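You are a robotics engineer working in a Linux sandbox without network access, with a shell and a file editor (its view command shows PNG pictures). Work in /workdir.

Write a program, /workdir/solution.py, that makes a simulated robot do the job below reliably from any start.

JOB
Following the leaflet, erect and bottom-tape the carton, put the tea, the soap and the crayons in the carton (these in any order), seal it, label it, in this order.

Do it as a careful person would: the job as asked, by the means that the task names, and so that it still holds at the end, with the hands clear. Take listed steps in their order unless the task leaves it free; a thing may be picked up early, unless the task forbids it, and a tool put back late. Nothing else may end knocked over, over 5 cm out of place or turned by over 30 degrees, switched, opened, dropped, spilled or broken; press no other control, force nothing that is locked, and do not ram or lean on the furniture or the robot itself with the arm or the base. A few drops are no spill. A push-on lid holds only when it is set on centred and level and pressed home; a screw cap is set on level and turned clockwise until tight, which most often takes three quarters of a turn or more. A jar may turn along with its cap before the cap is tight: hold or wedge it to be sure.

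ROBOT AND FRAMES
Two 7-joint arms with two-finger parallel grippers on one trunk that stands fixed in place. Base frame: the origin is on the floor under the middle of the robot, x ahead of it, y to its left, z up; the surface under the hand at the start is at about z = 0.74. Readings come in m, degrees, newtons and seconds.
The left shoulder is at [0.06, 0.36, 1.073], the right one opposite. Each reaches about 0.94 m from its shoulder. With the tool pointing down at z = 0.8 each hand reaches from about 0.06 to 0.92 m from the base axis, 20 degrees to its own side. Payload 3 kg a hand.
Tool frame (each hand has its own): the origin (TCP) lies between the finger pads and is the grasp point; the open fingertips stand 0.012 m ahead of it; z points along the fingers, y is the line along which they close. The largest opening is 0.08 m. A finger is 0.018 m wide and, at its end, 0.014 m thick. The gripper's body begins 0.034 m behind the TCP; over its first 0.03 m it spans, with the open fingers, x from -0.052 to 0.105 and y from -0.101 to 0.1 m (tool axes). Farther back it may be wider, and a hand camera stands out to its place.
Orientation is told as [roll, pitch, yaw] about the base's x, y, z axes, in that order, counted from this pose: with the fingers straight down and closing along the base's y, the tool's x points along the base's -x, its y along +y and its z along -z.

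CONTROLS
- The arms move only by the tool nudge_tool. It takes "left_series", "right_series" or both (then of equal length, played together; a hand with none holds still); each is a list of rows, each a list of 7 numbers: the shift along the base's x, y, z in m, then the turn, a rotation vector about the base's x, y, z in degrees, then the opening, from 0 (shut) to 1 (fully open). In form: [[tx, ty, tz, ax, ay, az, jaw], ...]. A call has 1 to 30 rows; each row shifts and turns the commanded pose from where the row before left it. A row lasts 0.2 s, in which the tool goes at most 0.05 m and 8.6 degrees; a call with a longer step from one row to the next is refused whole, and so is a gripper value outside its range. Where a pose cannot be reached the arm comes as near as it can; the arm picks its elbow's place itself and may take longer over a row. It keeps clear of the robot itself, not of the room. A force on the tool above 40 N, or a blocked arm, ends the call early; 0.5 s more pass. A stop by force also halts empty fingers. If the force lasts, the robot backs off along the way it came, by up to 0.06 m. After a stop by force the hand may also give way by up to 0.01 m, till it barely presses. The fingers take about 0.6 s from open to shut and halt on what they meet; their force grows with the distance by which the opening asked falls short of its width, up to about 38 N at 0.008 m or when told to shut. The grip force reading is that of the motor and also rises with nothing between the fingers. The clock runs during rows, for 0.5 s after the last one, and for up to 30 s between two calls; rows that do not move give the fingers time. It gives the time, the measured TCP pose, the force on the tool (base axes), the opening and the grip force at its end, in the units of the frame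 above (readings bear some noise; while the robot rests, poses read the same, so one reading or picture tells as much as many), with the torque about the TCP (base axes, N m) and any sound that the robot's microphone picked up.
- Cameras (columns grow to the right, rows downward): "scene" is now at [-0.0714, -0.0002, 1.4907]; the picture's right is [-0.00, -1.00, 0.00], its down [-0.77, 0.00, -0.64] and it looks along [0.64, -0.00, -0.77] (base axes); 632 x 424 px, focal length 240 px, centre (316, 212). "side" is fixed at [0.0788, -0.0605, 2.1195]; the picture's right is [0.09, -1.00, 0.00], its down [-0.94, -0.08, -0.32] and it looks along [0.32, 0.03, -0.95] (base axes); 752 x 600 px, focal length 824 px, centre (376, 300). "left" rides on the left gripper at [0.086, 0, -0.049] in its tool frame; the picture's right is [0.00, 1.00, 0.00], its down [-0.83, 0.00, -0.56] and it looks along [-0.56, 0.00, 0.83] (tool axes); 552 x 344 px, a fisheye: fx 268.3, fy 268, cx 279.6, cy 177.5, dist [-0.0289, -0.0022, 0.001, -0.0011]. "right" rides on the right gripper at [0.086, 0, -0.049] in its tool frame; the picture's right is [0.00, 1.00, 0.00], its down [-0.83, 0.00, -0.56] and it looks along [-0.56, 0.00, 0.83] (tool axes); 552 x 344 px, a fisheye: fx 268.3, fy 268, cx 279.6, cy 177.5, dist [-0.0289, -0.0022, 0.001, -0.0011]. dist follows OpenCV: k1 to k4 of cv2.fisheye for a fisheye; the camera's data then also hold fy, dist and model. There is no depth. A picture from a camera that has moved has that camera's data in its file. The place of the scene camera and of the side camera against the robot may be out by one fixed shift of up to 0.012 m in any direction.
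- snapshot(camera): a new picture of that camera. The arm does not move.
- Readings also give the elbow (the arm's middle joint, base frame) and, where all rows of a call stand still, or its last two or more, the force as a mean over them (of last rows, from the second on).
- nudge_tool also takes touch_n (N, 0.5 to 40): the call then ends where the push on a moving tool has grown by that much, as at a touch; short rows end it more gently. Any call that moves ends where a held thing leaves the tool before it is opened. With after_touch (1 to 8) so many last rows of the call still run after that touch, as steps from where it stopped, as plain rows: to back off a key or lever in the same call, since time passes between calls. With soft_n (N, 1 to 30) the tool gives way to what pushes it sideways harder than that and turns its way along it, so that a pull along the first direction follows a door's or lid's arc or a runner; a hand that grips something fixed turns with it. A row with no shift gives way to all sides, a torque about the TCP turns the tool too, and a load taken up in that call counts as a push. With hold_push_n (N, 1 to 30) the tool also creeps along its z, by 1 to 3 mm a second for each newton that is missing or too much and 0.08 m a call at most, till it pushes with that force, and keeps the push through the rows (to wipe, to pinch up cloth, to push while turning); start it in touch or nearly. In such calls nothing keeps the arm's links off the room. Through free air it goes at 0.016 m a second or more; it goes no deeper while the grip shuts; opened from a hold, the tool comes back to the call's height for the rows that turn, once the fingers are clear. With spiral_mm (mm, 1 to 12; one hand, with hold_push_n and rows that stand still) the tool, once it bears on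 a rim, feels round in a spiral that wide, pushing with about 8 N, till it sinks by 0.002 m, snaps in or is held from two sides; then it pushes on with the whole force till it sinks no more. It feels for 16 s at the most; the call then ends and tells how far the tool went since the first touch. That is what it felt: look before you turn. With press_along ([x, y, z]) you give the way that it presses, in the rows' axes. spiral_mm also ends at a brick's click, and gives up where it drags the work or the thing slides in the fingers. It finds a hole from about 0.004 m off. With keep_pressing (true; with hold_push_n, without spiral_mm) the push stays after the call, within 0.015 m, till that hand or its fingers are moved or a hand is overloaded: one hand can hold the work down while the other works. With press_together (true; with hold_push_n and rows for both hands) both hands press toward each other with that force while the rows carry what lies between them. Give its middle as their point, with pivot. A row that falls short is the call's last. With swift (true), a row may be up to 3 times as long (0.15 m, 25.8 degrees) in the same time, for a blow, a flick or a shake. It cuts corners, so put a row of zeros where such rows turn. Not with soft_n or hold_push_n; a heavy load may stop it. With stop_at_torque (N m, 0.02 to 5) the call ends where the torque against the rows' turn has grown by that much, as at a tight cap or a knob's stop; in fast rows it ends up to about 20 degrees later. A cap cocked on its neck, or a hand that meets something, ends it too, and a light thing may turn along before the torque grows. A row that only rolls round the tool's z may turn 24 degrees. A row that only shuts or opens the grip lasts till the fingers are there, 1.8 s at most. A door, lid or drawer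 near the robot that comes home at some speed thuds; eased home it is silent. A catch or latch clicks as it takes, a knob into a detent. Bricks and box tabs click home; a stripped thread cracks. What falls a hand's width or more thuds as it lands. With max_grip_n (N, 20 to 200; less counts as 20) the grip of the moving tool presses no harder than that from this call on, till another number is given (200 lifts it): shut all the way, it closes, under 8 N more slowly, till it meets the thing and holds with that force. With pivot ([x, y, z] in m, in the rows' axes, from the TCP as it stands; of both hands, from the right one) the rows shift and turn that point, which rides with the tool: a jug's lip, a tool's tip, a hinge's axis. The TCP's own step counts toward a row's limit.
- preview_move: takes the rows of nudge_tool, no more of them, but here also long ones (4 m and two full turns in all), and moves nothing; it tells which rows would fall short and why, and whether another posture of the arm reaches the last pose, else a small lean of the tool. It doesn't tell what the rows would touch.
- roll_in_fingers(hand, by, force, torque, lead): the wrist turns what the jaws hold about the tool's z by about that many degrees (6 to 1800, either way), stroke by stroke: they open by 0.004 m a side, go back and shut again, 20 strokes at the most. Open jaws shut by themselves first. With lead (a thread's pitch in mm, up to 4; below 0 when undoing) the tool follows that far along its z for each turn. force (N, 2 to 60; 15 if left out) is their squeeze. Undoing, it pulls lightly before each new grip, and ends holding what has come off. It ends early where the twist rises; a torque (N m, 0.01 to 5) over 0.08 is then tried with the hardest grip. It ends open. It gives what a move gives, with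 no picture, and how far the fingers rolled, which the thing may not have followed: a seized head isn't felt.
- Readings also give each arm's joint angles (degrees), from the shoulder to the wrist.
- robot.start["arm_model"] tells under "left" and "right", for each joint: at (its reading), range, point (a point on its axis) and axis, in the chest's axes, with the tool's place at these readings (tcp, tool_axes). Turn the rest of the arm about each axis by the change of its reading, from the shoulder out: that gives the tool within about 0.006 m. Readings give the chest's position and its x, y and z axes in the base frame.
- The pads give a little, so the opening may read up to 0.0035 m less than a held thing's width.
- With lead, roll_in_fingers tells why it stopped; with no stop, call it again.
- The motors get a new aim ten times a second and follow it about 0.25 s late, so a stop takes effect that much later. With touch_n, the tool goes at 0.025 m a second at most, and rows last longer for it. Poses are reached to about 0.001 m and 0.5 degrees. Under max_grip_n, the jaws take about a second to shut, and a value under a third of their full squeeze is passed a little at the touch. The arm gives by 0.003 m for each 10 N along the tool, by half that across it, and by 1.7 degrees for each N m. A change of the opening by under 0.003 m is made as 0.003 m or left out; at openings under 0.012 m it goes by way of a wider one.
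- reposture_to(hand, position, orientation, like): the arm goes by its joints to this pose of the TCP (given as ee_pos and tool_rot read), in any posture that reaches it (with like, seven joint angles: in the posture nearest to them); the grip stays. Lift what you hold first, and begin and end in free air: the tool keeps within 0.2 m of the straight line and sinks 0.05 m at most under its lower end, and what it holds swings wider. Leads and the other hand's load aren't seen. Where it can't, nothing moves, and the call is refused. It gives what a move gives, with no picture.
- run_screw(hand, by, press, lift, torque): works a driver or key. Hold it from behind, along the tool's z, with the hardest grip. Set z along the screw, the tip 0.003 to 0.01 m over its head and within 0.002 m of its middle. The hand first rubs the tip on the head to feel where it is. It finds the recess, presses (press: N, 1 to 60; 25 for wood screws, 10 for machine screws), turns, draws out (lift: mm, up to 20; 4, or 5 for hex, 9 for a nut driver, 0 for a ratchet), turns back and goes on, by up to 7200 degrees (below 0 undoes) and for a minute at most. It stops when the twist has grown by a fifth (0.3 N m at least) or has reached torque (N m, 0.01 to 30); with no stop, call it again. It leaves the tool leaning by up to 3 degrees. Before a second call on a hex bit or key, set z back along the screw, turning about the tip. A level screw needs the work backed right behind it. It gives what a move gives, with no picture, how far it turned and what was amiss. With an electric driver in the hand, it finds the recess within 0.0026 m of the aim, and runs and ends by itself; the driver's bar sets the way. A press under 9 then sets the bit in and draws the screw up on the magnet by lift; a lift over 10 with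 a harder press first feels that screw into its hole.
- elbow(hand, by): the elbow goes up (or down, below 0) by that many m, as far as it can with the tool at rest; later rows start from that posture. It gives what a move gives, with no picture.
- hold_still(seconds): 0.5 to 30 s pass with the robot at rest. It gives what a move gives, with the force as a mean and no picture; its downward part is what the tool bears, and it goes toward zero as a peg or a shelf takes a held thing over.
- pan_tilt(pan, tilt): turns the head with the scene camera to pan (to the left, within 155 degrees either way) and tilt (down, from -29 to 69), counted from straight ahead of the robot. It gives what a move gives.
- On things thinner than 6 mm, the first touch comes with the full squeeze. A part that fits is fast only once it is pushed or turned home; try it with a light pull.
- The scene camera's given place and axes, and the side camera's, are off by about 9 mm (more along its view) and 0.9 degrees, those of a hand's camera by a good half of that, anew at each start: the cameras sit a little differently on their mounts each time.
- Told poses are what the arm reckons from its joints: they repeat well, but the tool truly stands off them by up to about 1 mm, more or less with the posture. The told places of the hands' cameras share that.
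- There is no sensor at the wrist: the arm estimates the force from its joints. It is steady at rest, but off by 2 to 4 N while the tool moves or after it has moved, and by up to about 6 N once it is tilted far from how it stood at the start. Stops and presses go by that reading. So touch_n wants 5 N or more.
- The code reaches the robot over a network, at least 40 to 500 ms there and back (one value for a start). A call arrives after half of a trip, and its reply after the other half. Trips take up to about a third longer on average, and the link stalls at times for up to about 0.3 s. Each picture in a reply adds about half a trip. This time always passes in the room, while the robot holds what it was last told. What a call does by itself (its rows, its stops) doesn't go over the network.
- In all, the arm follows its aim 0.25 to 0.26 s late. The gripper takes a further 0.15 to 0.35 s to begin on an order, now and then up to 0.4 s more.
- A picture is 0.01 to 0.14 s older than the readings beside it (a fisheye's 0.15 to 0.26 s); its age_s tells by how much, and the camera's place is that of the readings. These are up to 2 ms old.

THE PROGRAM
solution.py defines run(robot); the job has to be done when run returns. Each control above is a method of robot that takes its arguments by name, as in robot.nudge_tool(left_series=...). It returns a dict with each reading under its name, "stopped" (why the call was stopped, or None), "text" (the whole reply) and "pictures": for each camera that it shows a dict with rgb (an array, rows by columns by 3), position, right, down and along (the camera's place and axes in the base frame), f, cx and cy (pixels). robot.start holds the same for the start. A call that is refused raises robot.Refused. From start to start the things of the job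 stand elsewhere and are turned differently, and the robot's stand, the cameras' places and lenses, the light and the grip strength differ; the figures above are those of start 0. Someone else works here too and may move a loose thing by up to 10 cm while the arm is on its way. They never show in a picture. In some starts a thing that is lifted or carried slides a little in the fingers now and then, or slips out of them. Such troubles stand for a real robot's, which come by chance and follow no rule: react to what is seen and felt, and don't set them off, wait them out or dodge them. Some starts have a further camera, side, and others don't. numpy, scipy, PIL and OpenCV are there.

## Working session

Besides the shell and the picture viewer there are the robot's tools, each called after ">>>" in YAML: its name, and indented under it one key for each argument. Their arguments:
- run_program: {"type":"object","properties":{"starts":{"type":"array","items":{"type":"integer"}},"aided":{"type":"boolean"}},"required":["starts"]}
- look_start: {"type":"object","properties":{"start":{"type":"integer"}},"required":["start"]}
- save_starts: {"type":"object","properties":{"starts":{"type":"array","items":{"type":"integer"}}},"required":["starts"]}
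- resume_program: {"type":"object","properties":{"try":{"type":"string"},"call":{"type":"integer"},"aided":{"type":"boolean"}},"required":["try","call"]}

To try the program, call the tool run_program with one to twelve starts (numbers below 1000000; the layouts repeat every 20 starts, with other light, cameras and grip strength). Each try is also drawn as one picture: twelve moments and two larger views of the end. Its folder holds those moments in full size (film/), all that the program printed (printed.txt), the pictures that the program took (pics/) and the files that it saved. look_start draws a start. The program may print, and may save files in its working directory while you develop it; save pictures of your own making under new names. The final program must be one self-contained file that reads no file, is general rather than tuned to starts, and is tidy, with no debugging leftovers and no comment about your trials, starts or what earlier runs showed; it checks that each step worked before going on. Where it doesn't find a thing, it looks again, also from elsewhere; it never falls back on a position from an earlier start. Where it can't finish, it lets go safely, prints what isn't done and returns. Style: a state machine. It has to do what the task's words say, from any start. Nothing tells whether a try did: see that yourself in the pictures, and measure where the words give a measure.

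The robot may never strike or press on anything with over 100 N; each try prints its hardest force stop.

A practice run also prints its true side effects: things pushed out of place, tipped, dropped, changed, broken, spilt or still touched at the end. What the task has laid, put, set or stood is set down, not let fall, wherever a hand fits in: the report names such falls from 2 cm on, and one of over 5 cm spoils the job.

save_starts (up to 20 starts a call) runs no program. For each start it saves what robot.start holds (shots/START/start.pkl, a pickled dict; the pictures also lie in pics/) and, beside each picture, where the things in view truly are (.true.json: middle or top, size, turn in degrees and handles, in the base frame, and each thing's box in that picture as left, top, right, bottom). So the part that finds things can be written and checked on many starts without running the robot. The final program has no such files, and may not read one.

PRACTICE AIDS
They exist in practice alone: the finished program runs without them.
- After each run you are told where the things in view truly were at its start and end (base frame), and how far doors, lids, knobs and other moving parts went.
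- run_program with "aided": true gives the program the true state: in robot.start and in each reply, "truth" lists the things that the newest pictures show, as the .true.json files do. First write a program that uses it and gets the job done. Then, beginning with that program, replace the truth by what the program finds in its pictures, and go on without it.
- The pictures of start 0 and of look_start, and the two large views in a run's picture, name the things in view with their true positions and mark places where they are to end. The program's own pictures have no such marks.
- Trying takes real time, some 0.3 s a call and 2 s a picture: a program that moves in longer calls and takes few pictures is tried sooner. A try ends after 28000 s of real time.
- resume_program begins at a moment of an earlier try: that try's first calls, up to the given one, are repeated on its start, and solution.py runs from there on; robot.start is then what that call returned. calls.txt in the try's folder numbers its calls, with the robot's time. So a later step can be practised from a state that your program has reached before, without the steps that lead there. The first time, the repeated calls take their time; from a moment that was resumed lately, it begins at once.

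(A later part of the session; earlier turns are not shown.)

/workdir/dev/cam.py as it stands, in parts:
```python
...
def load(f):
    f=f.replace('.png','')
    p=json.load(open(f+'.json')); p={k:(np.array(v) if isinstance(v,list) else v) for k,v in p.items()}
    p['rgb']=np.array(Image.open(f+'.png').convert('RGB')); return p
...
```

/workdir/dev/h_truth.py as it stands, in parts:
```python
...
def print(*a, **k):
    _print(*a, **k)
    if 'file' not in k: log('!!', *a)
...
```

>>> run_program:
  starts: [136,137,138,139,140,141,142,143,144,146,151,154]

```text
start 136: the program ran to its end; ended at 1366 s after 608 calls; force stops 0; side effects: none; picture: runs/103_start136/film.png
truly, at the start (base frame, m): carton middle [0.506, 0.292, 0.742], turned -4.0 degrees; tea middle [0.621, -0.004, 0.77], turned 48.0 degrees; carton inside top [0.503, 0.248, 0.813], turned -4.0 degrees; soap middle [0.419, 0.041, 0.757], turned -17.0 degrees; crayons middle [0.443, -0.099, 0.754], turned -70.0 degrees; return waybill middle [0.504, -0.304, 0.815], turned -114.0 degrees; carton left top flap middle [0.482, 0.377, 0.748], turned to 0.0 degrees (shut 90.0, open 0.0); carton front top flap middle [0.513, 0.379, 0.742], turned to 0.0 degrees (shut 90.0, open 0.0); red tape gun middle [0.601, 0.482, 0.769], turned 7.0 degrees; carton left wall middle [0.476, 0.295, 0.748], turned to 2.0 degrees (shut 90.0, open 0.0); carton back top flap middle [0.652, 0.368, 0.751], turned to 0.0 degrees (shut 90.0, open 0.0); carton back wall middle [0.646, 0.282, 0.751], turned to 178.0 degrees (shut 90.0, open 0.0); carton left bottom flap middle [0.47, 0.212, 0.748], turned to 0.0 degrees (shut 90.0, open 0.0); carton front bottom flap middle [0.5, 0.206, 0.742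], turned to 0.0 degrees (shut 90.0, open 0.0); carton back bottom flap middle [0.64, 0.196, 0.751], turned to 0.0 degrees (shut 90.0, open 0.0); label feeder middle [0.528, -0.315, 0.777], turned -114.0 degrees
truly, at the end (base frame, m): carton middle [0.511, 0.1, 0.792], turned 6.0 degrees; tea middle [0.467, 0.024, 0.777], turned 96.0 degrees; carton inside top [0.518, 0.029, 0.748], turned 6.0 degrees; soap middle [0.56, 0.035, 0.764], turned -85.0 degrees; return waybill middle [0.514, 0.059, 0.845], turned 95.0 degrees; label feeder middle [0.528, -0.315, 0.777], turned -114.0 degrees; red tape gun middle [0.603, 0.487, 0.769], turned 7.0 degrees
truly, parts that move: carton left top flap turns from 90 (shut) to 0 (open) degrees: 0 at the start, -1.3 to 109.3 on the way, 89.9 at the end; carton front top flap turns from 90 (shut) to 0 (open) degrees: 0 at the start, -115.3 to 90.9 on the way, 90.2 at the end; carton left wall turns from 90 (shut) to 0 (open) degrees: 2 at the start, 2 to 135 on the way, 87.7 at the end; carton back top flap turns from 90 (shut) to 0 (open) degrees: 0 at the start, -116.9 to 90.3 on the way, 90.2 at the end; carton back wall turns from 90 (shut) to 0 (open) degrees: 178 at the start, 45 to 178 on the way, 92.3 at the end; carton left bottom flap turns from 90 (shut) to 0 (open) degrees: 0 at the start, 0 to 108.9 on the way, 89.7 at the end; carton front bottom flap turns from 90 (shut) to 0 (open) degrees: 0 at the start, -78.3 to 90.9 on the way, 90 at the end; carton back bottom flap turns from 90 (shut) to 0 (open) degrees: 0 at the start, -80 to 90.3 on the way, 90 at the end
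The carton is packed, sealed and labelled.

start 137: the program ran to its end; ended at 1290 s after 670 calls; force stops 2, the hardest at 40 N; side effects: none; picture: runs/103_start137/film.png
truly, at the start (base frame, m): carton middle [0.388, 0.231, 0.742], turned -99.0 degrees; tea middle [0.497, -0.058, 0.77], turned 77.0 degrees; carton inside top [0.344, 0.238, 0.813], turned -99.0 degrees; soap middle [0.341, -0.126, 0.757], turned 133.0 degrees; crayons middle [0.335, -0.311, 0.754], turned -4.0 degrees; return waybill middle [0.507, -0.213, 0.815], turned -102.0 degrees; carton left top flap middle [0.474, 0.248, 0.748], turned to 0.0 degrees (shut 90.0, open 0.0); red tape gun middle [0.451, 0.509, 0.769], turned 3.0 degrees; carton left wall middle [0.393, 0.261, 0.748], turned to 2.0 degrees (shut 90.0, open 0.0); carton front top flap middle [0.474, 0.218, 0.742], turned to 0.0 degrees (shut 90.0, open 0.0); label feeder middle [0.533, -0.219, 0.777], turned -102.0 degrees; leaflet middle [0.722, 0.163, 0.873], turned -96.0 degrees; carton left bottom flap middle [0.311, 0.273, 0.748], turned to 0.0 degrees (shut 90.0, open 0.0); carton front bottom flap middle [0.303, 0.244, 0.742], turned to 0.0 degrees (shut 90.0, open 0.0); carton back top flap middle [0.452, 0.08, 0.751], turned to 0.0 degrees (shut 90.0, open 0.0); carton back wall middle [0.367, 0.093, 0.751], turned to 178.0 degrees (shut 90.0, open 0.0)
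truly, at the end (base frame, m): carton middle [0.387, 0.13, 0.792], turned 1.0 degrees; tea middle [0.338, 0.059, 0.777], turned -89.0 degrees; carton inside top [0.388, 0.058, 0.748], turned 1.0 degrees; soap middle [0.429, 0.06, 0.764], turned -90.0 degrees; crayons middle [0.433, 0.06, 0.795], turned -89.0 degrees; return waybill middle [0.388, 0.09, 0.845], turned 91.0 degrees; red tape gun middle [0.454, 0.512, 0.769], turned 3.0 degrees; label feeder middle [0.533, -0.219, 0.777], turned -102.0 degrees
truly, parts that move: carton left top flap turns from 90 (shut) to 0 (open) degrees: 0 at the start, -0.7 to 111.2 on the way, 89.9 at the end; carton left wall turns from 90 (shut) to 0 (open) degrees: 2 at the start, 2 to 135 on the way, 87.2 at the end; carton front top flap turns from 90 (shut) to 0 (open) degrees: 0 at the start, -116.2 to 91 on the way, 90.2 at the end; carton left bottom flap turns from 90 (shut) to 0 (open) degrees: 0 at the start, 0 to 111.5 on the way, 89.7 at the end; carton front bottom flap turns from 90 (shut) to 0 (open) degrees: 0 at the start, -78.1 to 91 on the way, 90 at the end; carton back top flap turns from 90 (shut) to 0 (open) degrees: 0 at the start, -116.4 to 90.3 on the way, 90.1 at the end; carton back wall turns from 90 (shut) to 0 (open) degrees: 178 at the start, 45 to 178 on the way, 92.8 at the end; carton right top flap turns from 90 (shut) to 0 (open) degrees: -0 at the start, -0 to 108 on the way, 89.9 at the end
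make_room: someone has moved the soap
dab_label: stopped in row 15 (left hand): the force on the tool passed its limit at 40 N (the readings are from after the stop); the commanded pose is now the measured one
dab_label: stopped in row 13 (left hand): the force on the tool passed its limit at 40 N (the readings are from after the stop); the commanded pose is now the measured one
The carton is packed, sealed and labelled.

start 138: the program ran to its end; ended at 1107 s after 566 calls; force stops 0; side effects: none; picture: runs/103_start138/film.png
truly, at the start (base frame, m): tea middle [0.591, -0.108, 0.77], turned 54.0 degrees; carton inside top [0.395, 0.192, 0.813], turned -96.0 degrees; soap middle [0.438, -0.129, 0.757], turned -141.0 degrees; crayons middle [0.484, -0.317, 0.754], turned -113.0 degrees; return waybill middle [0.632, -0.262, 0.815], turned -59.0 degrees; label feeder middle [0.655, -0.248, 0.777], turned -59.0 degrees; carton left wall middle [0.442, 0.217, 0.748], turned to 2.0 degrees (shut 90.0, open 0.0); carton left top flap middle [0.524, 0.208, 0.748], turned to 0.0 degrees (shut 90.0, open 0.0); carton front top flap middle [0.525, 0.178, 0.742], turned to 0.0 degrees (shut 90.0, open 0.0); carton left bottom flap middle [0.36, 0.226, 0.748], turned to 0.0 degrees (shut 90.0, open 0.0); carton front bottom flap middle [0.353, 0.197, 0.742], turned to 0.0 degrees (shut 90.0, open 0.0); carton back wall middle [0.424, 0.048, 0.751], turned to 178.0 degrees (shut 90.0, open 0.0); carton back top flap middle [0.509, 0.039, 0.751], turned to 0.0 degrees (shut 90.0, open 0.0); red tape gun middle [0.537, 0.446, 0.769], turned 16.0 degrees; carton right top flap middle [0.502, 0.009, 0.744], turned to -0.0 degrees (shut 90.0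, open 0.0); carton back bottom flap middle [0.338, 0.058, 0.751], turned to 0.0 degrees (shut 90.0, open 0.0)
truly, at the end (base frame, m): carton middle [0.437, 0.011, 0.792], turned 0.0 degrees; tea middle [0.387, -0.059, 0.777], turned -89.0 degrees; carton inside top [0.437, -0.061, 0.748], turned 0.0 degrees; soap middle [0.482, -0.06, 0.764], turned 90.0 degrees; crayons middle [0.481, -0.059, 0.795], turned -90.0 degrees; return waybill middle [0.438, -0.026, 0.845], turned 91.0 degrees; carton back top flap middle [0.444, -0.097, 0.843], turned to 90.2 degrees (shut 90.0, open 0.0); carton right top flap middle [0.507, -0.062, 0.839], turned to 89.9 degrees (shut 90.0, open 0.0); carton back wall middle [0.444, -0.133, 0.792], turned to 92.7 degrees (shut 90.0, open 0.0); carton left top flap middle [0.374, -0.06, 0.839], turned to 89.9 degrees (shut 90.0, open 0.0); red tape gun middle [0.538, 0.449, 0.769], turned 15.0 degrees; carton front top flap middle [0.437, -0.025, 0.843], turned to 90.2 degrees (shut 90.0, open 0.0)
truly, parts that move: carton left wall turns from 90 (shut) to 0 (open) degrees: 2 at the start, 2 to 135 on the way, 87.3 at the end; carton left top flap turns from 90 (shut) to 0 (open) degrees: 0 at the start, -1.1 to 110.2 on the way, 89.9 at the end; carton front top flap turns from 90 (shut) to 0 (open) degrees: 0 at the start, -116.5 to 90.9 on the way, 90.2 at the end; carton left bottom flap turns from 90 (shut) to 0 (open) degrees: 0 at the start, 0 to 110.5 on the way, 89.7 at the end; carton front bottom flap turns from 90 (shut) to 0 (open) degrees: 0 at the start, -79.2 to 90.9 on the way, 90 at the end; carton back wall turns from 90 (shut) to 0 (open) degrees: 178 at the start, 45 to 178 on the way, 92.7 at the end;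 carton back top flap turns from 90 (shut) to 0 (open) degrees: 0 at the start, -117.1 to 90.3 on the way, 90.2 at the end; carton right top flap turns from 90 (shut) to 0 (open) degrees: -0 at the start, -0 to 106.9 on the way, 89.9 at the end
The carton is packed, sealed and labelled.

start 139: the program ran to its end; ended at 1561 s after 784 calls; force stops 0; side effects: none; picture: runs/103_start139/film.png
truly, at the start (base frame, m): tea middle [0.355, 0.012, 0.77], turned 58.0 degrees; carton inside top [0.413, 0.331, 0.813], turned -110.0 degrees; soap middle [0.573, -0.003, 0.757], turned 156.0 degrees; crayons middle [0.342, -0.205, 0.754], turned 17.0 degrees; return waybill middle [0.496, -0.146, 0.815], turned -108.0 degrees; red tape gun middle [0.473, 0.6, 0.769], turned -4.0 degrees; label feeder middle [0.521, -0.154, 0.777], turned -108.0 degrees; carton left bottom flap middle [0.388, 0.372, 0.748], turned to 0.0 degrees (shut 90.0, open 0.0); carton left wall middle [0.465, 0.345, 0.748], turned to 2.0 degrees (shut 90.0, open 0.0); carton front bottom flap middle [0.374, 0.345, 0.742], turned to 0.0 degrees (shut 90.0, open 0.0); carton left top flap middle [0.543, 0.317, 0.748], turned to 0.0 degrees (shut 90.0, open 0.0); carton front top flap middle [0.537, 0.287, 0.742], turned to 0.0 degrees (shut 90.0, open 0.0); carton right top flap middle [0.476, 0.129, 0.744], turned to -0.0 degrees (shut 90.0, open 0.0); carton back top flap middle [0.49, 0.156, 0.751], turned to 0.0 degrees (shut 90.0, open 0.0); carton right wall middle [0.398, 0.156, 0.744], turned to 2.0 degrees (shut 90.0, open 0.0); carton back wall middle [0.409, 0.184, 0.751], turned to 178.0 degrees (shut 90.0, open 0.0)
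truly, at the end (base frame, m): carton middle [0.443, 0.208, 0.792], turned -19.0 degrees; tea middle [0.37, 0.158, 0.777], turned -109.0 degrees; carton inside top [0.419, 0.14, 0.748], turned -19.0 degrees; soap middle [0.457, 0.127, 0.764], turned 69.0 degrees; crayons middle [0.462, 0.128, 0.795], turned -109.0 degrees; return waybill middle [0.427, 0.172, 0.845], turned 71.0 degrees; red tape gun middle [0.47, 0.604, 0.769], turned -3.0 degrees; label feeder middle [0.521, -0.154, 0.777], turned -108.0 degrees
truly, parts that move: carton left bottom flap turns from 90 (shut) to 0 (open) degrees: 0 at the start, 0 to 114.3 on the way, 89.7 at the end; carton left wall turns from 90 (shut) to 0 (open) degrees: 2 at the start, 2 to 135 on the way, 88 at the end; carton front bottom flap turns from 90 (shut) to 0 (open) degrees: 0 at the start, -78.7 to 91 on the way, 90 at the end; carton left top flap turns from 90 (shut) to 0 (open) degrees: 0 at the start, -1.4 to 111.2 on the way, 89.9 at the end; carton front top flap turns from 90 (shut) to 0 (open) degrees: 0 at the start, -107 to 91.1 on the way, 90.2 at the end; carton right top flap turns from 90 (shut) to 0 (open) degrees: -0 at the start, -0 to 107.2 on the way, 89.9 at the end; carton back top flap turns from 90 (shut) to 0 (open) degrees: 0 at the start, -108.2 to 90.3 on the way, 90.2 at the end; carton right wall turns from 90 (shut) to 0 (open) degrees: 2 at the start, 2 to 135 on the way, 88 at the end
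take_gun: stopped in row 8 (left hand): the held thing left the tool; the commanded pose is now the measured one
take_gun: stopped in row 19 (left hand): the held thing left the tool; the commanded pose is now the measured one
check_gun: the left hand cannot reach its pose
pack: stopped in row 7 (right hand): the held thing left the tool; the commanded pose is now the measured one
The carton is packed, sealed and labelled.

start 140: the program ran to its end; ended at 1372 s after 620 calls; force stops 0; side effects: none; picture: runs/103_start140/film.png
truly, at the start (base frame, m): tea middle [0.581, -0.371, 0.77], turned 52.0 degrees; carton inside top [0.425, 0.201, 0.813], turned -102.0 degrees; soap middle [0.509, -0.199, 0.757], turned 20.0 degrees; crayons middle [0.409, -0.327, 0.754], turned -161.0 degrees; return waybill middle [0.69, -0.245, 0.815], turned -68.0 degrees; carton left wall middle [0.475, 0.221, 0.748], turned to 2.0 degrees (shut 90.0, open 0.0); carton left top flap middle [0.556, 0.205, 0.748], turned to 0.0 degrees (shut 90.0, open 0.0); carton left bottom flap middle [0.394, 0.238, 0.748], turned to 0.0 degrees (shut 90.0, open 0.0); carton front top flap middle [0.553, 0.174, 0.742], turned to 0.0 degrees (shut 90.0, open 0.0); carton front bottom flap middle [0.384, 0.21, 0.742], turned to 0.0 degrees (shut 90.0, open 0.0); label feeder middle [0.714, -0.235, 0.777], turned -68.0 degrees; carton back wall middle [0.44, 0.055, 0.751], turned to 178.0 degrees (shut 90.0, open 0.0); carton right top flap middle [0.515, 0.009, 0.744], turned to -0.0 degrees (shut 90.0, open 0.0); red tape gun middle [0.545, 0.414, 0.769], turned 2.0 degrees; carton back top flap middle [0.525, 0.037, 0.751], turned to 0.0 degrees (shut 90.0,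 open 0.0); carton back bottom flap middle [0.356, 0.073, 0.751], turned to 0.0 degrees (shut 90.0, open 0.0)
truly, at the end (base frame, m): carton middle [0.478, 0.032, 0.792], turned 1.0 degrees; tea middle [0.427, -0.039, 0.777], turned -89.0 degrees; carton inside top [0.479, -0.04, 0.748], turned 1.0 degrees; soap middle [0.52, -0.038, 0.764], turned -90.0 degrees; return waybill middle [0.478, -0.007, 0.845], turned 91.0 degrees; carton back top flap middle [0.487, -0.076, 0.843], turned to 90.2 degrees (shut 90.0, open 0.0); carton left top flap middle [0.417, -0.04, 0.839], turned to 89.9 degrees (shut 90.0, open 0.0); carton back wall middle [0.487, -0.112, 0.792], turned to 92.8 degrees (shut 90.0, open 0.0); carton right top flap middle [0.549, -0.041, 0.839], turned to 89.9 degrees (shut 90.0, open 0.0); red tape gun middle [0.552, 0.421, 0.769], turned 3.0 degrees; carton front top flap middle [0.479, -0.004, 0.843], turned to 90.2 degrees (shut 90.0, open 0.0)
truly, parts that move: carton left wall turns from 90 (shut) to 0 (open) degrees: 2 at the start, 2 to 135 on the way, 87.2 at the end; carton left top flap turns from 90 (shut) to 0 (open) degrees: 0 at the start, -0.9 to 109 on the way, 89.9 at the end; carton left bottom flap turns from 90 (shut) to 0 (open) degrees: 0 at the start, 0 to 108.9 on the way, 89.7 at the end; carton front top flap turns from 90 (shut) to 0 (open) degrees: 0 at the start, -113.8 to 90.9 on the way, 90.2 at the end; carton front bottom flap turns from 90 (shut) to 0 (open) degrees: 0 at the start, -77.8 to 90.9 on the way, 90 at the end; carton back wall turns from 90 (shut) to 0 (open) degrees: 178 at the start, 45 to 178 on the way, 92.8 at the end; carton right top flap turns from 90 (shut) to 0 (open) degrees: -0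 at the start, -0 to 106.8 on the way, 89.9 at the end; carton back top flap turns from 90 (shut) to 0 (open) degrees: 0 at the start, -116.8 to 90.3 on the way, 90.2 at the end
make_room: someone has moved the soap
stand_up: the bottom flap is not between the fingers
The carton is packed, sealed and labelled.

start 141: the program ran to its end; ended at 1290 s after 637 calls; force stops 1, the hardest at 40 N; side effects: none; picture: runs/103_start141/film.png
truly, at the start (base frame, m): tea middle [0.42, -0.2, 0.77], turned -17.0 degrees; carton inside top [0.413, 0.143, 0.813], turned -105.0 degrees; soap middle [0.334, -0.178, 0.757], turned 11.0 degrees; crayons middle [0.365, -0.383, 0.754], turned 88.0 degrees; return waybill middle [0.541, -0.239, 0.815], turned -119.0 degrees; label feeder middle [0.564, -0.252, 0.777], turned -119.0 degrees; leaflet middle [0.765, 0.065, 0.873], turned -88.0 degrees; carton left top flap middle [0.544, 0.139, 0.748], turned to 0.0 degrees (shut 90.0, open 0.0); carton front top flap middle [0.54, 0.109, 0.742], turned to 0.0 degrees (shut 90.0, open 0.0); carton left wall middle [0.464, 0.161, 0.748], turned to 2.0 degrees (shut 90.0, open 0.0); carton right top flap middle [0.492, -0.054, 0.744], turned to -0.0 degrees (shut 90.0, open 0.0); carton back top flap middle [0.504, -0.026, 0.751], turned to 0.0 degrees (shut 90.0, open 0.0); carton right wall middle [0.413, -0.033, 0.744], turned to 2.0 degrees (shut 90.0, open 0.0); carton left bottom flap middle [0.385, 0.182, 0.748], turned to 0.0 degrees (shut 90.0, open 0.0); red tape gun middle [0.485, 0.408, 0.769], turned 4.0 degrees; carton back wall middle [0.42, -0.004, 0.751], turned to 178.0 degrees (shut 90.0, open 0.0)
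truly, at the end (base frame, m): carton middle [0.398, 0.15, 0.792], turned 0.0 degrees; tea middle [0.349, 0.079, 0.777], turned 90.0 degrees; carton inside top [0.398, 0.078, 0.748], turned 0.0 degrees; soap middle [0.441, 0.08, 0.764], turned -90.0 degrees; crayons middle [0.443, 0.079, 0.795], turned -90.0 degrees; return waybill middle [0.398, 0.113, 0.845], turned 91.0 degrees; label feeder middle [0.564, -0.252, 0.777], turned -119.0 degrees; red tape gun middle [0.495, 0.416, 0.769], turned 5.0 degrees
truly, parts that move: carton left top flap turns from 90 (shut) to 0 (open) degrees: 0 at the start, -0.8 to 110.2 on the way, 89.9 at the end; carton front top flap turns from 90 (shut) to 0 (open) degrees: 0 at the start, -116.4 to 91 on the way, 90.2 at the end; carton left wall turns from 90 (shut) to 0 (open) degrees: 2 at the start, 2 to 135 on the way, 87.8 at the end; carton right top flap turns from 90 (shut) to 0 (open) degrees: -0 at the start, -0 to 108.2 on the way, 89.9 at the end; carton back top flap turns from 90 (shut) to 0 (open) degrees: 0 at the start, -116.1 to 90.4 on the way, 90.1 at the end; carton right wall turns from 90 (shut) to 0 (open) degrees: 2 at the start, 2 to 135 on the way, 87.8 at the end; carton left bottom flap turns from 90 (shut) to 0 (open) degrees: 0 at the start, 0 to 113.3 on the way, 89.7 at the end; carton back wall turns from 90 (shut) to 0 (open) degrees: 178 at the start, 45 to 178 on the way, 92.2 at the end
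dab_label: stopped in row 12 (left hand): the force on the tool passed its limit at 40 N (the readings are from after the stop); the commanded pose is now the measured one
The carton is packed, sealed and labelled.

start 142: the program ran to its end; ended at 1209 s after 607 calls; force stops 0; side effects: none; picture: runs/103_start142/film.png
truly, at the start (base frame, m): tea middle [0.558, -0.022, 0.77], turned -33.0 degrees; carton inside top [0.51, 0.291, 0.813], turned -132.0 degrees; soap middle [0.382, -0.027, 0.757], turned -80.0 degrees; crayons middle [0.375, -0.27, 0.754], turned 69.0 degrees; return waybill middle [0.513, -0.205, 0.815], turned -69.0 degrees; carton left wall middle [0.563, 0.284, 0.748], turned to 2.0 degrees (shut 90.0, open 0.0); carton left bottom flap middle [0.502, 0.339, 0.748], turned to 0.0 degrees (shut 90.0, open 0.0); carton front bottom flap middle [0.479, 0.319, 0.742], turned to 0.0 degrees (shut 90.0, open 0.0); carton left top flap middle [0.625, 0.228, 0.748], turned to 0.0 degrees (shut 90.0, open 0.0); carton front top flap middle [0.607, 0.203, 0.742], turned to 0.0 degrees (shut 90.0, open 0.0); red tape gun middle [0.597, 0.525, 0.769], turned 2.0 degrees; carton back wall middle [0.45, 0.157, 0.751], turned to 178.0 degrees (shut 90.0, open 0.0); carton back bottom flap middle [0.385, 0.215, 0.751], turned to 0.0 degrees (shut 90.0, open 0.0); label feeder middle [0.538, -0.196, 0.777], turned -69.0 degrees; carton back top flap middle [0.514, 0.099, 0.751], turned to 0.0 degrees (shut 90.0, open 0.0); carton right top flap middle [0.491, 0.08, 0.744], turned to -0.0 degrees (shut 90.0, open 0.0)
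truly, at the end (base frame, m): carton middle [0.486, 0.17, 0.792], turned -15.0 degrees; carton inside top [0.467, 0.101, 0.748], turned -15.0 degrees; soap middle [0.506, 0.092, 0.764], turned -104.0 degrees; crayons middle [0.51, 0.091, 0.795], turned -105.0 degrees; return waybill middle [0.477, 0.132, 0.845], turned 74.0 degrees; label feeder middle [0.538, -0.196, 0.777], turned -69.0 degrees; red tape gun middle [0.599, 0.533, 0.769], turned 1.0 degrees
truly, parts that move: carton left wall turns from 90 (shut) to 0 (open) degrees: 2 at the start, 2 to 135 on the way, 87.9 at the end; carton left bottom flap turns from 90 (shut) to 0 (open) degrees: 0 at the start, 0 to 114.6 on the way, 89.7 at the end; carton front bottom flap turns from 90 (shut) to 0 (open) degrees: 0 at the start, -78.6 to 91 on the way, 90 at the end; carton left top flap turns from 90 (shut) to 0 (open) degrees: 0 at the start, -1.4 to 109.1 on the way, 89.9 at the end; carton front top flap turns from 90 (shut) to 0 (open) degrees: 0 at the start, -116.1 to 91 on the way, 90.2 at the end; carton back wall turns from 90 (shut) to 0 (open) degrees: 178 at the start, 45 to 178 on the way, 92.1 at the end; carton back bottom flap turns from 90 (shut) to 0 (open) degrees: 0 at the start, -79.3 to 90.5 on the way, 90 at the end; carton back top flap turns from 90 (shut) to 0 (open) degrees: 0 at the start, -114.8 to 90.3 on the way, 90.2 at the end
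The carton is packed, sealed and labelled.

start 143: the program ran to its end; ended at 1281 s after 590 calls; force stops 0; side effects: none; picture: runs/103_start143/film.png
truly, at the start (base frame, m): tea middle [0.534, -0.035, 0.77], turned 101.0 degrees; carton inside top [0.445, 0.25, 0.813], turned -90.0 degrees; soap middle [0.355, -0.08, 0.757], turned -178.0 degrees; crayons middle [0.459, -0.301, 0.754], turned 99.0 degrees; return waybill middle [0.565, -0.19, 0.815], turned -90.0 degrees; label feeder middle [0.591, -0.19, 0.777], turned -90.0 degrees; carton left top flap middle [0.572, 0.28, 0.748], turned to 0.0 degrees (shut 90.0, open 0.0); carton front top flap middle [0.576, 0.25, 0.742], turned to 0.0 degrees (shut 90.0, open 0.0); carton left wall middle [0.49, 0.28, 0.748], turned to 2.0 degrees (shut 90.0, open 0.0); red tape gun middle [0.534, 0.504, 0.769], turned 10.0 degrees; carton right wall middle [0.49, 0.08, 0.744], turned to 2.0 degrees (shut 90.0, open 0.0); leaflet middle [0.869, 0.18, 0.873], turned -90.0 degrees; carton back top flap middle [0.576, 0.11, 0.751], turned to 0.0 degrees (shut 90.0, open 0.0); carton left bottom flap middle [0.407, 0.28, 0.748], turned to 0.0 degrees (shut 90.0, open 0.0); carton back wall middle [0.49, 0.11, 0.751], turned to 178.0 degrees (shut 90.0, open 0.0); carton right bottom flap middle [0.408, 0.08, 0.744], turned to -0.0 degrees (shut 90.0, open 0.0)
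truly, at the end (base frame, m): carton middle [0.485, 0.16, 0.792], turned -14.0 degrees; tea middle [0.42, 0.105, 0.777], turned -105.0 degrees; carton inside top [0.468, 0.091, 0.748], turned -14.0 degrees; soap middle [0.511, 0.083, 0.764], turned 77.0 degrees; crayons middle [0.512, 0.082, 0.795], turned 76.0 degrees; return waybill middle [0.475, 0.124, 0.845], turned 76.0 degrees; red tape gun middle [0.537, 0.512, 0.769], turned 9.0 degrees; label feeder middle [0.591, -0.19, 0.777], turned -90.0 degrees
truly, parts that move: carton left top flap turns from 90 (shut) to 0 (open) degrees: 0 at the start, -0.8 to 109.4 on the way, 89.9 at the end; carton front top flap turns from 90 (shut) to 0 (open) degrees: 0 at the start, -116.5 to 90.9 on the way, 90.2 at the end; carton left wall turns from 90 (shut) to 0 (open) degrees: 2 at the start, 2 to 135 on the way, 87.7 at the end; carton right wall turns from 90 (shut) to 0 (open) degrees: 2 at the start, 2 to 135 on the way, 87.7 at the end; carton back top flap turns from 90 (shut) to 0 (open) degrees: 0 at the start, -115.8 to 90.3 on the way, 90.1 at the end; carton left bottom flap turns from 90 (shut) to 0 (open) degrees: 0 at the start, 0 to 108.8 on the way, 89.7 at the end; carton back wall turns from 90 (shut) to 0 (open) degrees: 178 at the start, 45 to 178 on the way, 92.3 at the end; carton right bottom flap turns from 90 (shut) to 0 (open) degrees: -0 at the start, -0 to 110.2 on the way, 89.8 at the end
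The carton is packed, sealed and labelled.

start 144: the program ran to its end; ended at 1359 s after 689 calls; force stops 0; side effects: none; picture: runs/103_start144/film.png
truly, at the start (base frame, m): carton middle [0.558, 0.39, 0.742], turned 0.0 degrees; tea middle [0.534, 0.15, 0.77], turned 125.0 degrees; carton inside top [0.559, 0.345, 0.813], turned 0.0 degrees; soap middle [0.57, 0.039, 0.757], turned -109.0 degrees; crayons middle [0.454, -0.15, 0.754], turned 48.0 degrees; return waybill middle [0.602, -0.144, 0.815], turned -65.0 degrees; carton left wall middle [0.528, 0.389, 0.748], turned to 2.0 degrees (shut 90.0, open 0.0); carton left top flap middle [0.528, 0.472, 0.748], turned to 0.0 degrees (shut 90.0, open 0.0); label feeder middle [0.626, -0.132, 0.777], turned -65.0 degrees; carton front top flap middle [0.558, 0.476, 0.742], turned to 0.0 degrees (shut 90.0, open 0.0); carton left bottom flap middle [0.529, 0.307, 0.748], turned to 0.0 degrees (shut 90.0, open 0.0); carton front bottom flap middle [0.559, 0.303, 0.742], turned to 0.0 degrees (shut 90.0, open 0.0); carton back wall middle [0.698, 0.391, 0.751], turned to 178.0 degrees (shut 90.0, open 0.0); carton back top flap middle [0.698, 0.477, 0.751], turned to 0.0 degrees (shut 90.0, open 0.0); carton back bottom flap middle [0.699, 0.304, 0.751], turned to 0.0 degrees (shut 90.0, open 0.0); red tape gun middle [0.648, 0.632, 0.769], turned 2.0 degrees
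truly, at the end (base frame, m): carton middle [0.518, 0.121, 0.792], turned -9.0 degrees; tea middle [0.461, 0.058, 0.777], turned 81.0 degrees; carton inside top [0.507, 0.05, 0.748], turned -9.0 degrees; soap middle [0.548, 0.046, 0.764], turned -98.0 degrees; crayons middle [0.551, 0.044, 0.795], turned -99.0 degrees; return waybill middle [0.51, 0.083, 0.845], turned 81.0 degrees
truly, parts that move: carton left wall turns from 90 (shut) to 0 (open) degrees: 2 at the start, 2 to 135 on the way, 87.2 at the end; carton left top flap turns from 90 (shut) to 0 (open) degrees: 0 at the start, -1.4 to 109.2 on the way, 89.9 at the end; carton front top flap turns from 90 (shut) to 0 (open) degrees: 0 at the start, -115.3 to 90.9 on the way, 90.2 at the end; carton left bottom flap turns from 90 (shut) to 0 (open) degrees: 0 at the start, 0 to 113.2 on the way, 89.7 at the end; carton front bottom flap turns from 90 (shut) to 0 (open) degrees: 0 at the start, -77.5 to 91 on the way, 90 at the end; carton back wall turns from 90 (shut) to 0 (open) degrees: 178 at the start, 45 to 178 on the way, 92.8 at the end; carton back top flap turns from 90 (shut) to 0 (open) degrees: 0 at the start, -114.5 to 90.3 on the way, 90.2 at the end; carton back bottom flap turns from 90 (shut) to 0 (open) degrees: 0 at the start, -80.4 to 90.4 on the way, 90 at the end
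make_room: someone has moved the soap
make_room: stopped in row 5 (right hand): the held thing left the tool; the commanded pose is now the measured one
pack: stopped in row 4 (right hand): the held thing left the tool; the commanded pose is now the measured one
The carton is packed, sealed and labelled.

start 146: the program ran to its end; ended at 1232 s after 620 calls; force stops 0; side effects: none; picture: runs/103_start146/film.png
truly, at the start (base frame, m): tea middle [0.306, -0.112, 0.77], turned 101.0 degrees; carton inside top [0.393, 0.232, 0.813], turned -111.0 degrees; soap middle [0.299, -0.223, 0.757], turned -1.0 degrees; crayons middle [0.378, -0.338, 0.754], turned 12.0 degrees; return waybill middle [0.505, -0.139, 0.815], turned -93.0 degrees; carton left wall middle [0.446, 0.244, 0.748], turned to 2.0 degrees (shut 90.0, open 0.0); carton left top flap middle [0.522, 0.214, 0.748], turned to 0.0 degrees (shut 90.0, open 0.0); carton front top flap middle [0.515, 0.184, 0.742], turned to 0.0 degrees (shut 90.0, open 0.0); carton left bottom flap middle [0.369, 0.274, 0.748], turned to 0.0 degrees (shut 90.0, open 0.0); label feeder middle [0.532, -0.14, 0.777], turned -93.0 degrees; carton front bottom flap middle [0.354, 0.247, 0.742], turned to 0.0 degrees (shut 90.0, open 0.0); carton back wall middle [0.384, 0.085, 0.751], turned to 178.0 degrees (shut 90.0, open 0.0); carton back top flap middle [0.464, 0.054, 0.751], turned to 0.0 degrees (shut 90.0, open 0.0); red tape gun middle [0.458, 0.442, 0.769], turned -1.0 degrees; carton right wall middle [0.373, 0.057, 0.744], turned to 2.0 degrees (shut 90.0, open 0.0); carton back bottom flap middle [0.303, 0.117, 0.751], turned to 0.0 degrees (shut 90.0, open 0.0)
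truly, at the end (base frame, m): carton middle [0.464, 0.198, 0.792], turned -19.0 degrees; tea middle [0.393, 0.148, 0.777], turned -110.0 degrees; carton inside top [0.44, 0.13, 0.748], turned -19.0 degrees; soap middle [0.479, 0.118, 0.764], turned -110.0 degrees; crayons middle [0.482, 0.116, 0.795], turned -110.0 degrees; return waybill middle [0.45, 0.161, 0.845], turned 70.0 degrees; red tape gun middle [0.463, 0.445, 0.769], turned -2.0 degrees; label feeder middle [0.532, -0.14, 0.777], turned -93.0 degrees
truly, parts that move: carton left wall turns from 90 (shut) to 0 (open) degrees: 2 at the start, 2 to 135 on the way, 87.6 at the end; carton left top flap turns from 90 (shut) to 0 (open) degrees: 0 at the start, -0.7 to 110.3 on the way, 89.9 at the end; carton front top flap turns from 90 (shut) to 0 (open) degrees: 0 at the start, -116.8 to 90.9 on the way, 90.2 at the end; carton left bottom flap turns from 90 (shut) to 0 (open) degrees: 0 at the start, 0 to 110.9 on the way, 89.7 at the end; carton front bottom flap turns from 90 (shut) to 0 (open) degrees: 0 at the start, -78.4 to 90.9 on the way, 90 at the end; carton back wall turns from 90 (shut) to 0 (open) degrees: 178 at the start, 45 to 178 on the way, 92.4 at the end; carton back top flap turns from 90 (shut) to 0 (open) degrees: 0 at the start, -115.2 to 90.3 on the way, 90.2 at the end; carton right wall turns from 90 (shut) to 0 (open) degrees: 2 at the start, 2 to 135 on the way, 87.6 at the end
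The carton is packed, sealed and labelled.

start 151: the program ran to its end; ended at 1211 s after 652 calls; force stops 0; side effects: none; picture: runs/103_start151/film.png
truly, at the start (base frame, m): tea middle [0.57, 0.043, 0.77], turned 74.0 degrees; carton inside top [0.509, 0.436, 0.813], turned -124.0 degrees; soap middle [0.445, -0.042, 0.757], turned -42.0 degrees; crayons middle [0.564, -0.207, 0.754], turned -105.0 degrees; return waybill middle [0.586, -0.089, 0.815], turned -92.0 degrees; label feeder middle [0.613, -0.089, 0.777], turned -92.0 degrees; carton back wall middle [0.467, 0.295, 0.751], turned to 178.0 degrees (shut 90.0, open 0.0); carton back bottom flap middle [0.396, 0.344, 0.751], turned to 0.0 degrees (shut 90.0, open 0.0); carton front bottom flap middle [0.474, 0.46, 0.742], turned to 0.0 degrees (shut 90.0, open 0.0); carton right bottom flap middle [0.382, 0.317, 0.744], turned to -0.0 degrees (shut 90.0, open 0.0); carton right wall middle [0.45, 0.27, 0.744], turned to 2.0 degrees (shut 90.0, open 0.0); carton left wall middle [0.563, 0.436, 0.748], turned to 2.0 degrees (shut 90.0, open 0.0); carton left bottom flap middle [0.494, 0.482, 0.748], turned to 0.0 degrees (shut 90.0, open 0.0); carton back top flap middle [0.539, 0.247, 0.751], turned to 0.0 degrees (shut 90.0, open 0.0); carton front top flap middle [0.617, 0.363, 0.742], turned to 0.0 degrees (shut 90.0, open 0.0); carton right top flap middle [0.519, 0.224, 0.744], turned to -0.0 degrees (shut 90.0, open 0.0)
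truly, at the end (base frame, m): carton middle [0.476, 0.24, 0.792], turned -14.0 degrees; tea middle [0.41, 0.183, 0.777], turned -105.0 degrees; soap middle [0.501, 0.161, 0.764], turned -103.0 degrees; crayons middle [0.503, 0.159, 0.795], turned -104.0 degrees; return waybill middle [0.464, 0.202, 0.845], turned 77.0 degrees; red tape gun middle [0.586, 0.621, 0.769], turned -3.0 degrees
truly, parts that move: carton back wall turns from 90 (shut) to 0 (open) degrees: 178 at the start, 45 to 178 on the way, 92.3 at the end; carton back bottom flap turns from 90 (shut) to 0 (open) degrees: 0 at the start, -81.2 to 90.6 on the way, 90 at the end; carton front bottom flap turns from 90 (shut) to 0 (open) degrees: 0 at the start, -78.5 to 91 on the way, 90 at the end; carton right bottom flap turns from 90 (shut) to 0 (open) degrees: -0 at the start, -0 to 107.9 on the way, 89.8 at the end; carton right wall turns from 90 (shut) to 0 (open) degrees: 2 at the start, 2 to 135 on the way, 87.7 at the end; carton left wall turns from 90 (shut) to 0 (open) degrees: 2 at the start, 2 to 135 on the way, 87.7 at the end; carton left bottom flap turns from 90 (shut) to 0 (open) degrees: 0 at the start, 0 to 112.7 on the way, 89.7 at the end; carton back top flap turns from 90 (shut) to 0 (open) degrees: 0 at the start, -114.9 to 90.3 on the way, 90.2 at the end
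pack: someone has moved the tea
The carton is packed, sealed and labelled.

start 154: the program ran to its end; ended at 1265 s after 645 calls; force stops 0; side effects: none; picture: runs/103_start154/film.png
truly, at the start (base frame, m): carton middle [0.456, 0.254, 0.742], turned -6.0 degrees; tea middle [0.515, -0.09, 0.77], turned 55.0 degrees; carton inside top [0.451, 0.209, 0.813], turned -6.0 degrees; soap middle [0.623, -0.059, 0.757], turned 162.0 degrees; crayons middle [0.444, -0.225, 0.754], turned -91.0 degrees; return waybill middle [0.59, -0.257, 0.815], turned -111.0 degrees; label feeder middle [0.615, -0.266, 0.777], turned -111.0 degrees; carton back wall middle [0.595, 0.24, 0.751], turned to 178.0 degrees (shut 90.0, open 0.0); carton back top flap middle [0.603, 0.326, 0.751], turned to 0.0 degrees (shut 90.0, open 0.0); carton back bottom flap middle [0.587, 0.154, 0.751], turned to 0.0 degrees (shut 90.0, open 0.0); carton left wall middle [0.426, 0.257, 0.748], turned to 2.0 degrees (shut 90.0, open 0.0); carton front top flap middle [0.464, 0.34, 0.742], turned to 0.0 degrees (shut 90.0, open 0.0); carton right bottom flap middle [0.617, 0.155, 0.744], turned to -0.0 degrees (shut 90.0, open 0.0); carton left top flap middle [0.434, 0.339, 0.748], turned to 0.0 degrees (shut 90.0, open 0.0); carton front bottom flap middle [0.447, 0.168, 0.742], turned to 0.0 degrees (shut 90.0, open 0.0); carton left bottom flap middle [0.418, 0.175, 0.748], turned to 0.0 degrees (shut 90.0, open 0.0)
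truly, at the end (base frame, m): carton middle [0.477, 0.112, 0.792], turned -9.0 degrees; tea middle [0.418, 0.048, 0.777], turned -99.0 degrees; carton inside top [0.466, 0.041, 0.748], turned -9.0 degrees; soap middle [0.509, 0.034, 0.764], turned 82.0 degrees; crayons middle [0.514, 0.032, 0.795], turned -98.0 degrees; return waybill middle [0.471, 0.074, 0.845], turned 82.0 degrees; label feeder middle [0.615, -0.266, 0.777], turned -111.0 degrees; red tape gun middle [0.606, 0.477, 0.769], turned -3.0 degrees
truly, parts that move: carton back wall turns from 90 (shut) to 0 (open) degrees: 178 at the start, 45 to 178 on the way, 92.5 at the end; carton back top flap turns from 90 (shut) to 0 (open) degrees: 0 at the start, -115.8 to 90.3 on the way, 90.1 at the end; carton back bottom flap turns from 90 (shut) to 0 (open) degrees: 0 at the start, -79.5 to 90.5 on the way, 90 at the end; carton left wall turns from 90 (shut) to 0 (open) degrees: 2 at the start, 2 to 135 on the way, 87.5 at the end; carton front top flap turns from 90 (shut) to 0 (open) degrees: 0 at the start, -115.7 to 90.9 on the way, 90.2 at the end; carton right bottom flap turns from 90 (shut) to 0 (open) degrees: -0 at the start, -0 to 106.7 on the way, 89.8 at the end; carton left top flap turns from 90 (shut) to 0 (open) degrees: 0 at the start, -0.9 to 108.7 on the way, 89.9 at the end; carton front bottom flap turns from 90 (shut) to 0 (open) degrees: 0 at the start, -78.4 to 91 on the way, 90 at the end
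make_room: someone has moved the soap
The carton is packed, sealed and labelled.
```

```bash
cd /workdir/dev && export OMP_NUM_THREADS=1 && sed -n '/def taped/,$p' ../src/b_eyes.py; grep -l "095_start" *.py | tr '\n' ' '; cat > z7.py <<'E'
import glob, json, os, numpy as np
d='/workdir/runs/103_start138'
for f in sorted(glob.glob(d+'/pics/*.json')):
    if 'true' in f: continue
    t=json.load(open(f)); n=os.path.basename(f)[:-5]
    if int(n[:3])>200: print(n[:5],','.join('%d'%(100*v) for v in t['position']),end=' | ')
E
python z7.py
```

```text
    def taped(self, box, rim):
        """Whether the tape on the seam goes on down the far wall."""
        self.look(right=looking(box(0.2, -0.08, 0.37), box(0.22, -0.04), -level(60)))
        tab, beside = (self.share('tape', box.world(list(product([0.104], (-n, n), rim - np.linspace(0.01, 0.035, 8)))))
                       for n in (0.008, 0.045))
        return tab - beside > 0.2

    def labelled(self, label, height):
        return self.share('paper', label.world(grid(np.linspace(-0.04, 0.04, 17), np.linspace(-0.02, 0.02, 9), height))) > 0.4
y1.py y4.py y6.py z5.py 214_l 32,16,116 | 215_r 37,-27,116 | 237_l 32,16,116 | 238_r 37,-27,116 | 242_l 43,41,103 | 249_l 58,44,87 | 253_l 59,44,81 | 261_r 37,-27,116 | 263_l 37,8,108 | 274_l 28,-1,101 | 283_l 32,0,99 | 291_l 54,0,101 | 312_l 44,41,108 | 318_l 32,16,116 | 319_r 38,-27,116 | 324_r 63,-13,111 | 340_l 32,15,109 | 341_r 38,-28,109 | 354_l 32,15,109 | 355_r 38,-28,109 | 359_r 60,-35,104 | 366_r 78,-43,90 | 382_l 32,15,109 | 383_r 38,-28,109 | 387_r 45,-36,104 | 395_r 47,-43,84 | 409_l 32,16,109 | 410_r 38,-28,109 | 414_r 38,-33,104 | 422_r 39,-28,86 | 436_l 32,15,109 | 437_r 37,-27,109 | 451_l 32,16,109 | 452_r 38,-28,109 | 466_l 32,15,109 | 467_r 38,-28,109 | 487_l 32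,16,109 | 488_r 38,-27,109 | 492_l 43,41,103 | 498_l 58,44,87 | 503_l 59,44,81 | 510_r 38,-27,109 | 512_l 38,8,108 | 523_l 29,0,94 | 531_l 32,0,92 | 540_l 55,0,94 | 561_l 43,42,108 | 567_l 32,15,109 | 568_r 38,-27,109 | 572_r 64,-13,110 | 579_r 56,-33,102 | 593_l 32,15,109 | 616_l 32,15,109 | 617_r 37,-28,109 | 
```

```bash
cd /workdir/dev && export OMP_NUM_THREADS=1 && cat > z8.py <<'E'
"""z8 prefix out starts...: proof sheet"""
import glob, json, os, sys, cv2, numpy as np
rows=[]
for s in sys.argv[3:]:
    d=f'/workdir/runs/{sys.argv[1]}_start{s}'; P=[]
    for f in sorted(glob.glob(d+'/pics/*.png')):
        n,h=os.path.basename(f)[:-4].split('_')
        if h in('left','right') and int(n): t=json.load(open(f[:-3]+'json')); P.append((int(n),h,np.array(t['position']),f,t))
    pair=lambda i: P[i][1]=='left' and i+1<len(P) and P[i+1][0]==P[i][0]+1
    taped=[i for i,p in enumerate(P) if p[1]=='right' and abs(p[2][2]-1.11)<0.006 and pair(i-2) and p[4]['along'][2]<-0.97]
    low=[i for i,p in enumerate(P) if p[1]=='right' and p[2][2]<0.93]
    packed=next(i for i in range(low[-1],len(P)) if pair(i))
    b=[i for i in taped if i<packed][-1]; t=[i for i in taped if i>packed][-1]
    def crop(i,c,w):
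        im=cv2.imread(P[i][3]); x,y=c; im=im[max(y-w,0):y+w,max(x-w,0):x+w]; im=np.uint8(255*np.clip(im/np.percentile(im,99),0,1)**0.75)
        return cv2.resize(im,(235,235))
    r=[crop(b-2,(270,150),100),crop(b-1,(280,150),100),crop(b,(130,150),125),crop(packed,(275,165),105),crop(packed+1,(280,165),105),crop(t,(150,160),110),crop(len(P)-2,(275,160),90),crop(len(P)-1,(280,160),90)]
    cv2.putText(r[0],s,(3,18),0,0.6,(0,0,255),2); rows.append(np.hstack(r)); print(s,len(taped),end='; ')
cv2.imwrite(sys.argv[2],np.vstack(rows))
E
python z8.py 103 /tmp/a.png 136 137 138 139 140 141; python z8.py 103 /tmp/b.png 142 143 144 146 151 154
```

```text
136 2; 137 2; 138 2; 139 2; 140 2; 141 2; 142 2; 143 2; 144 2; 146 2; 151 2; 154 2; 
```

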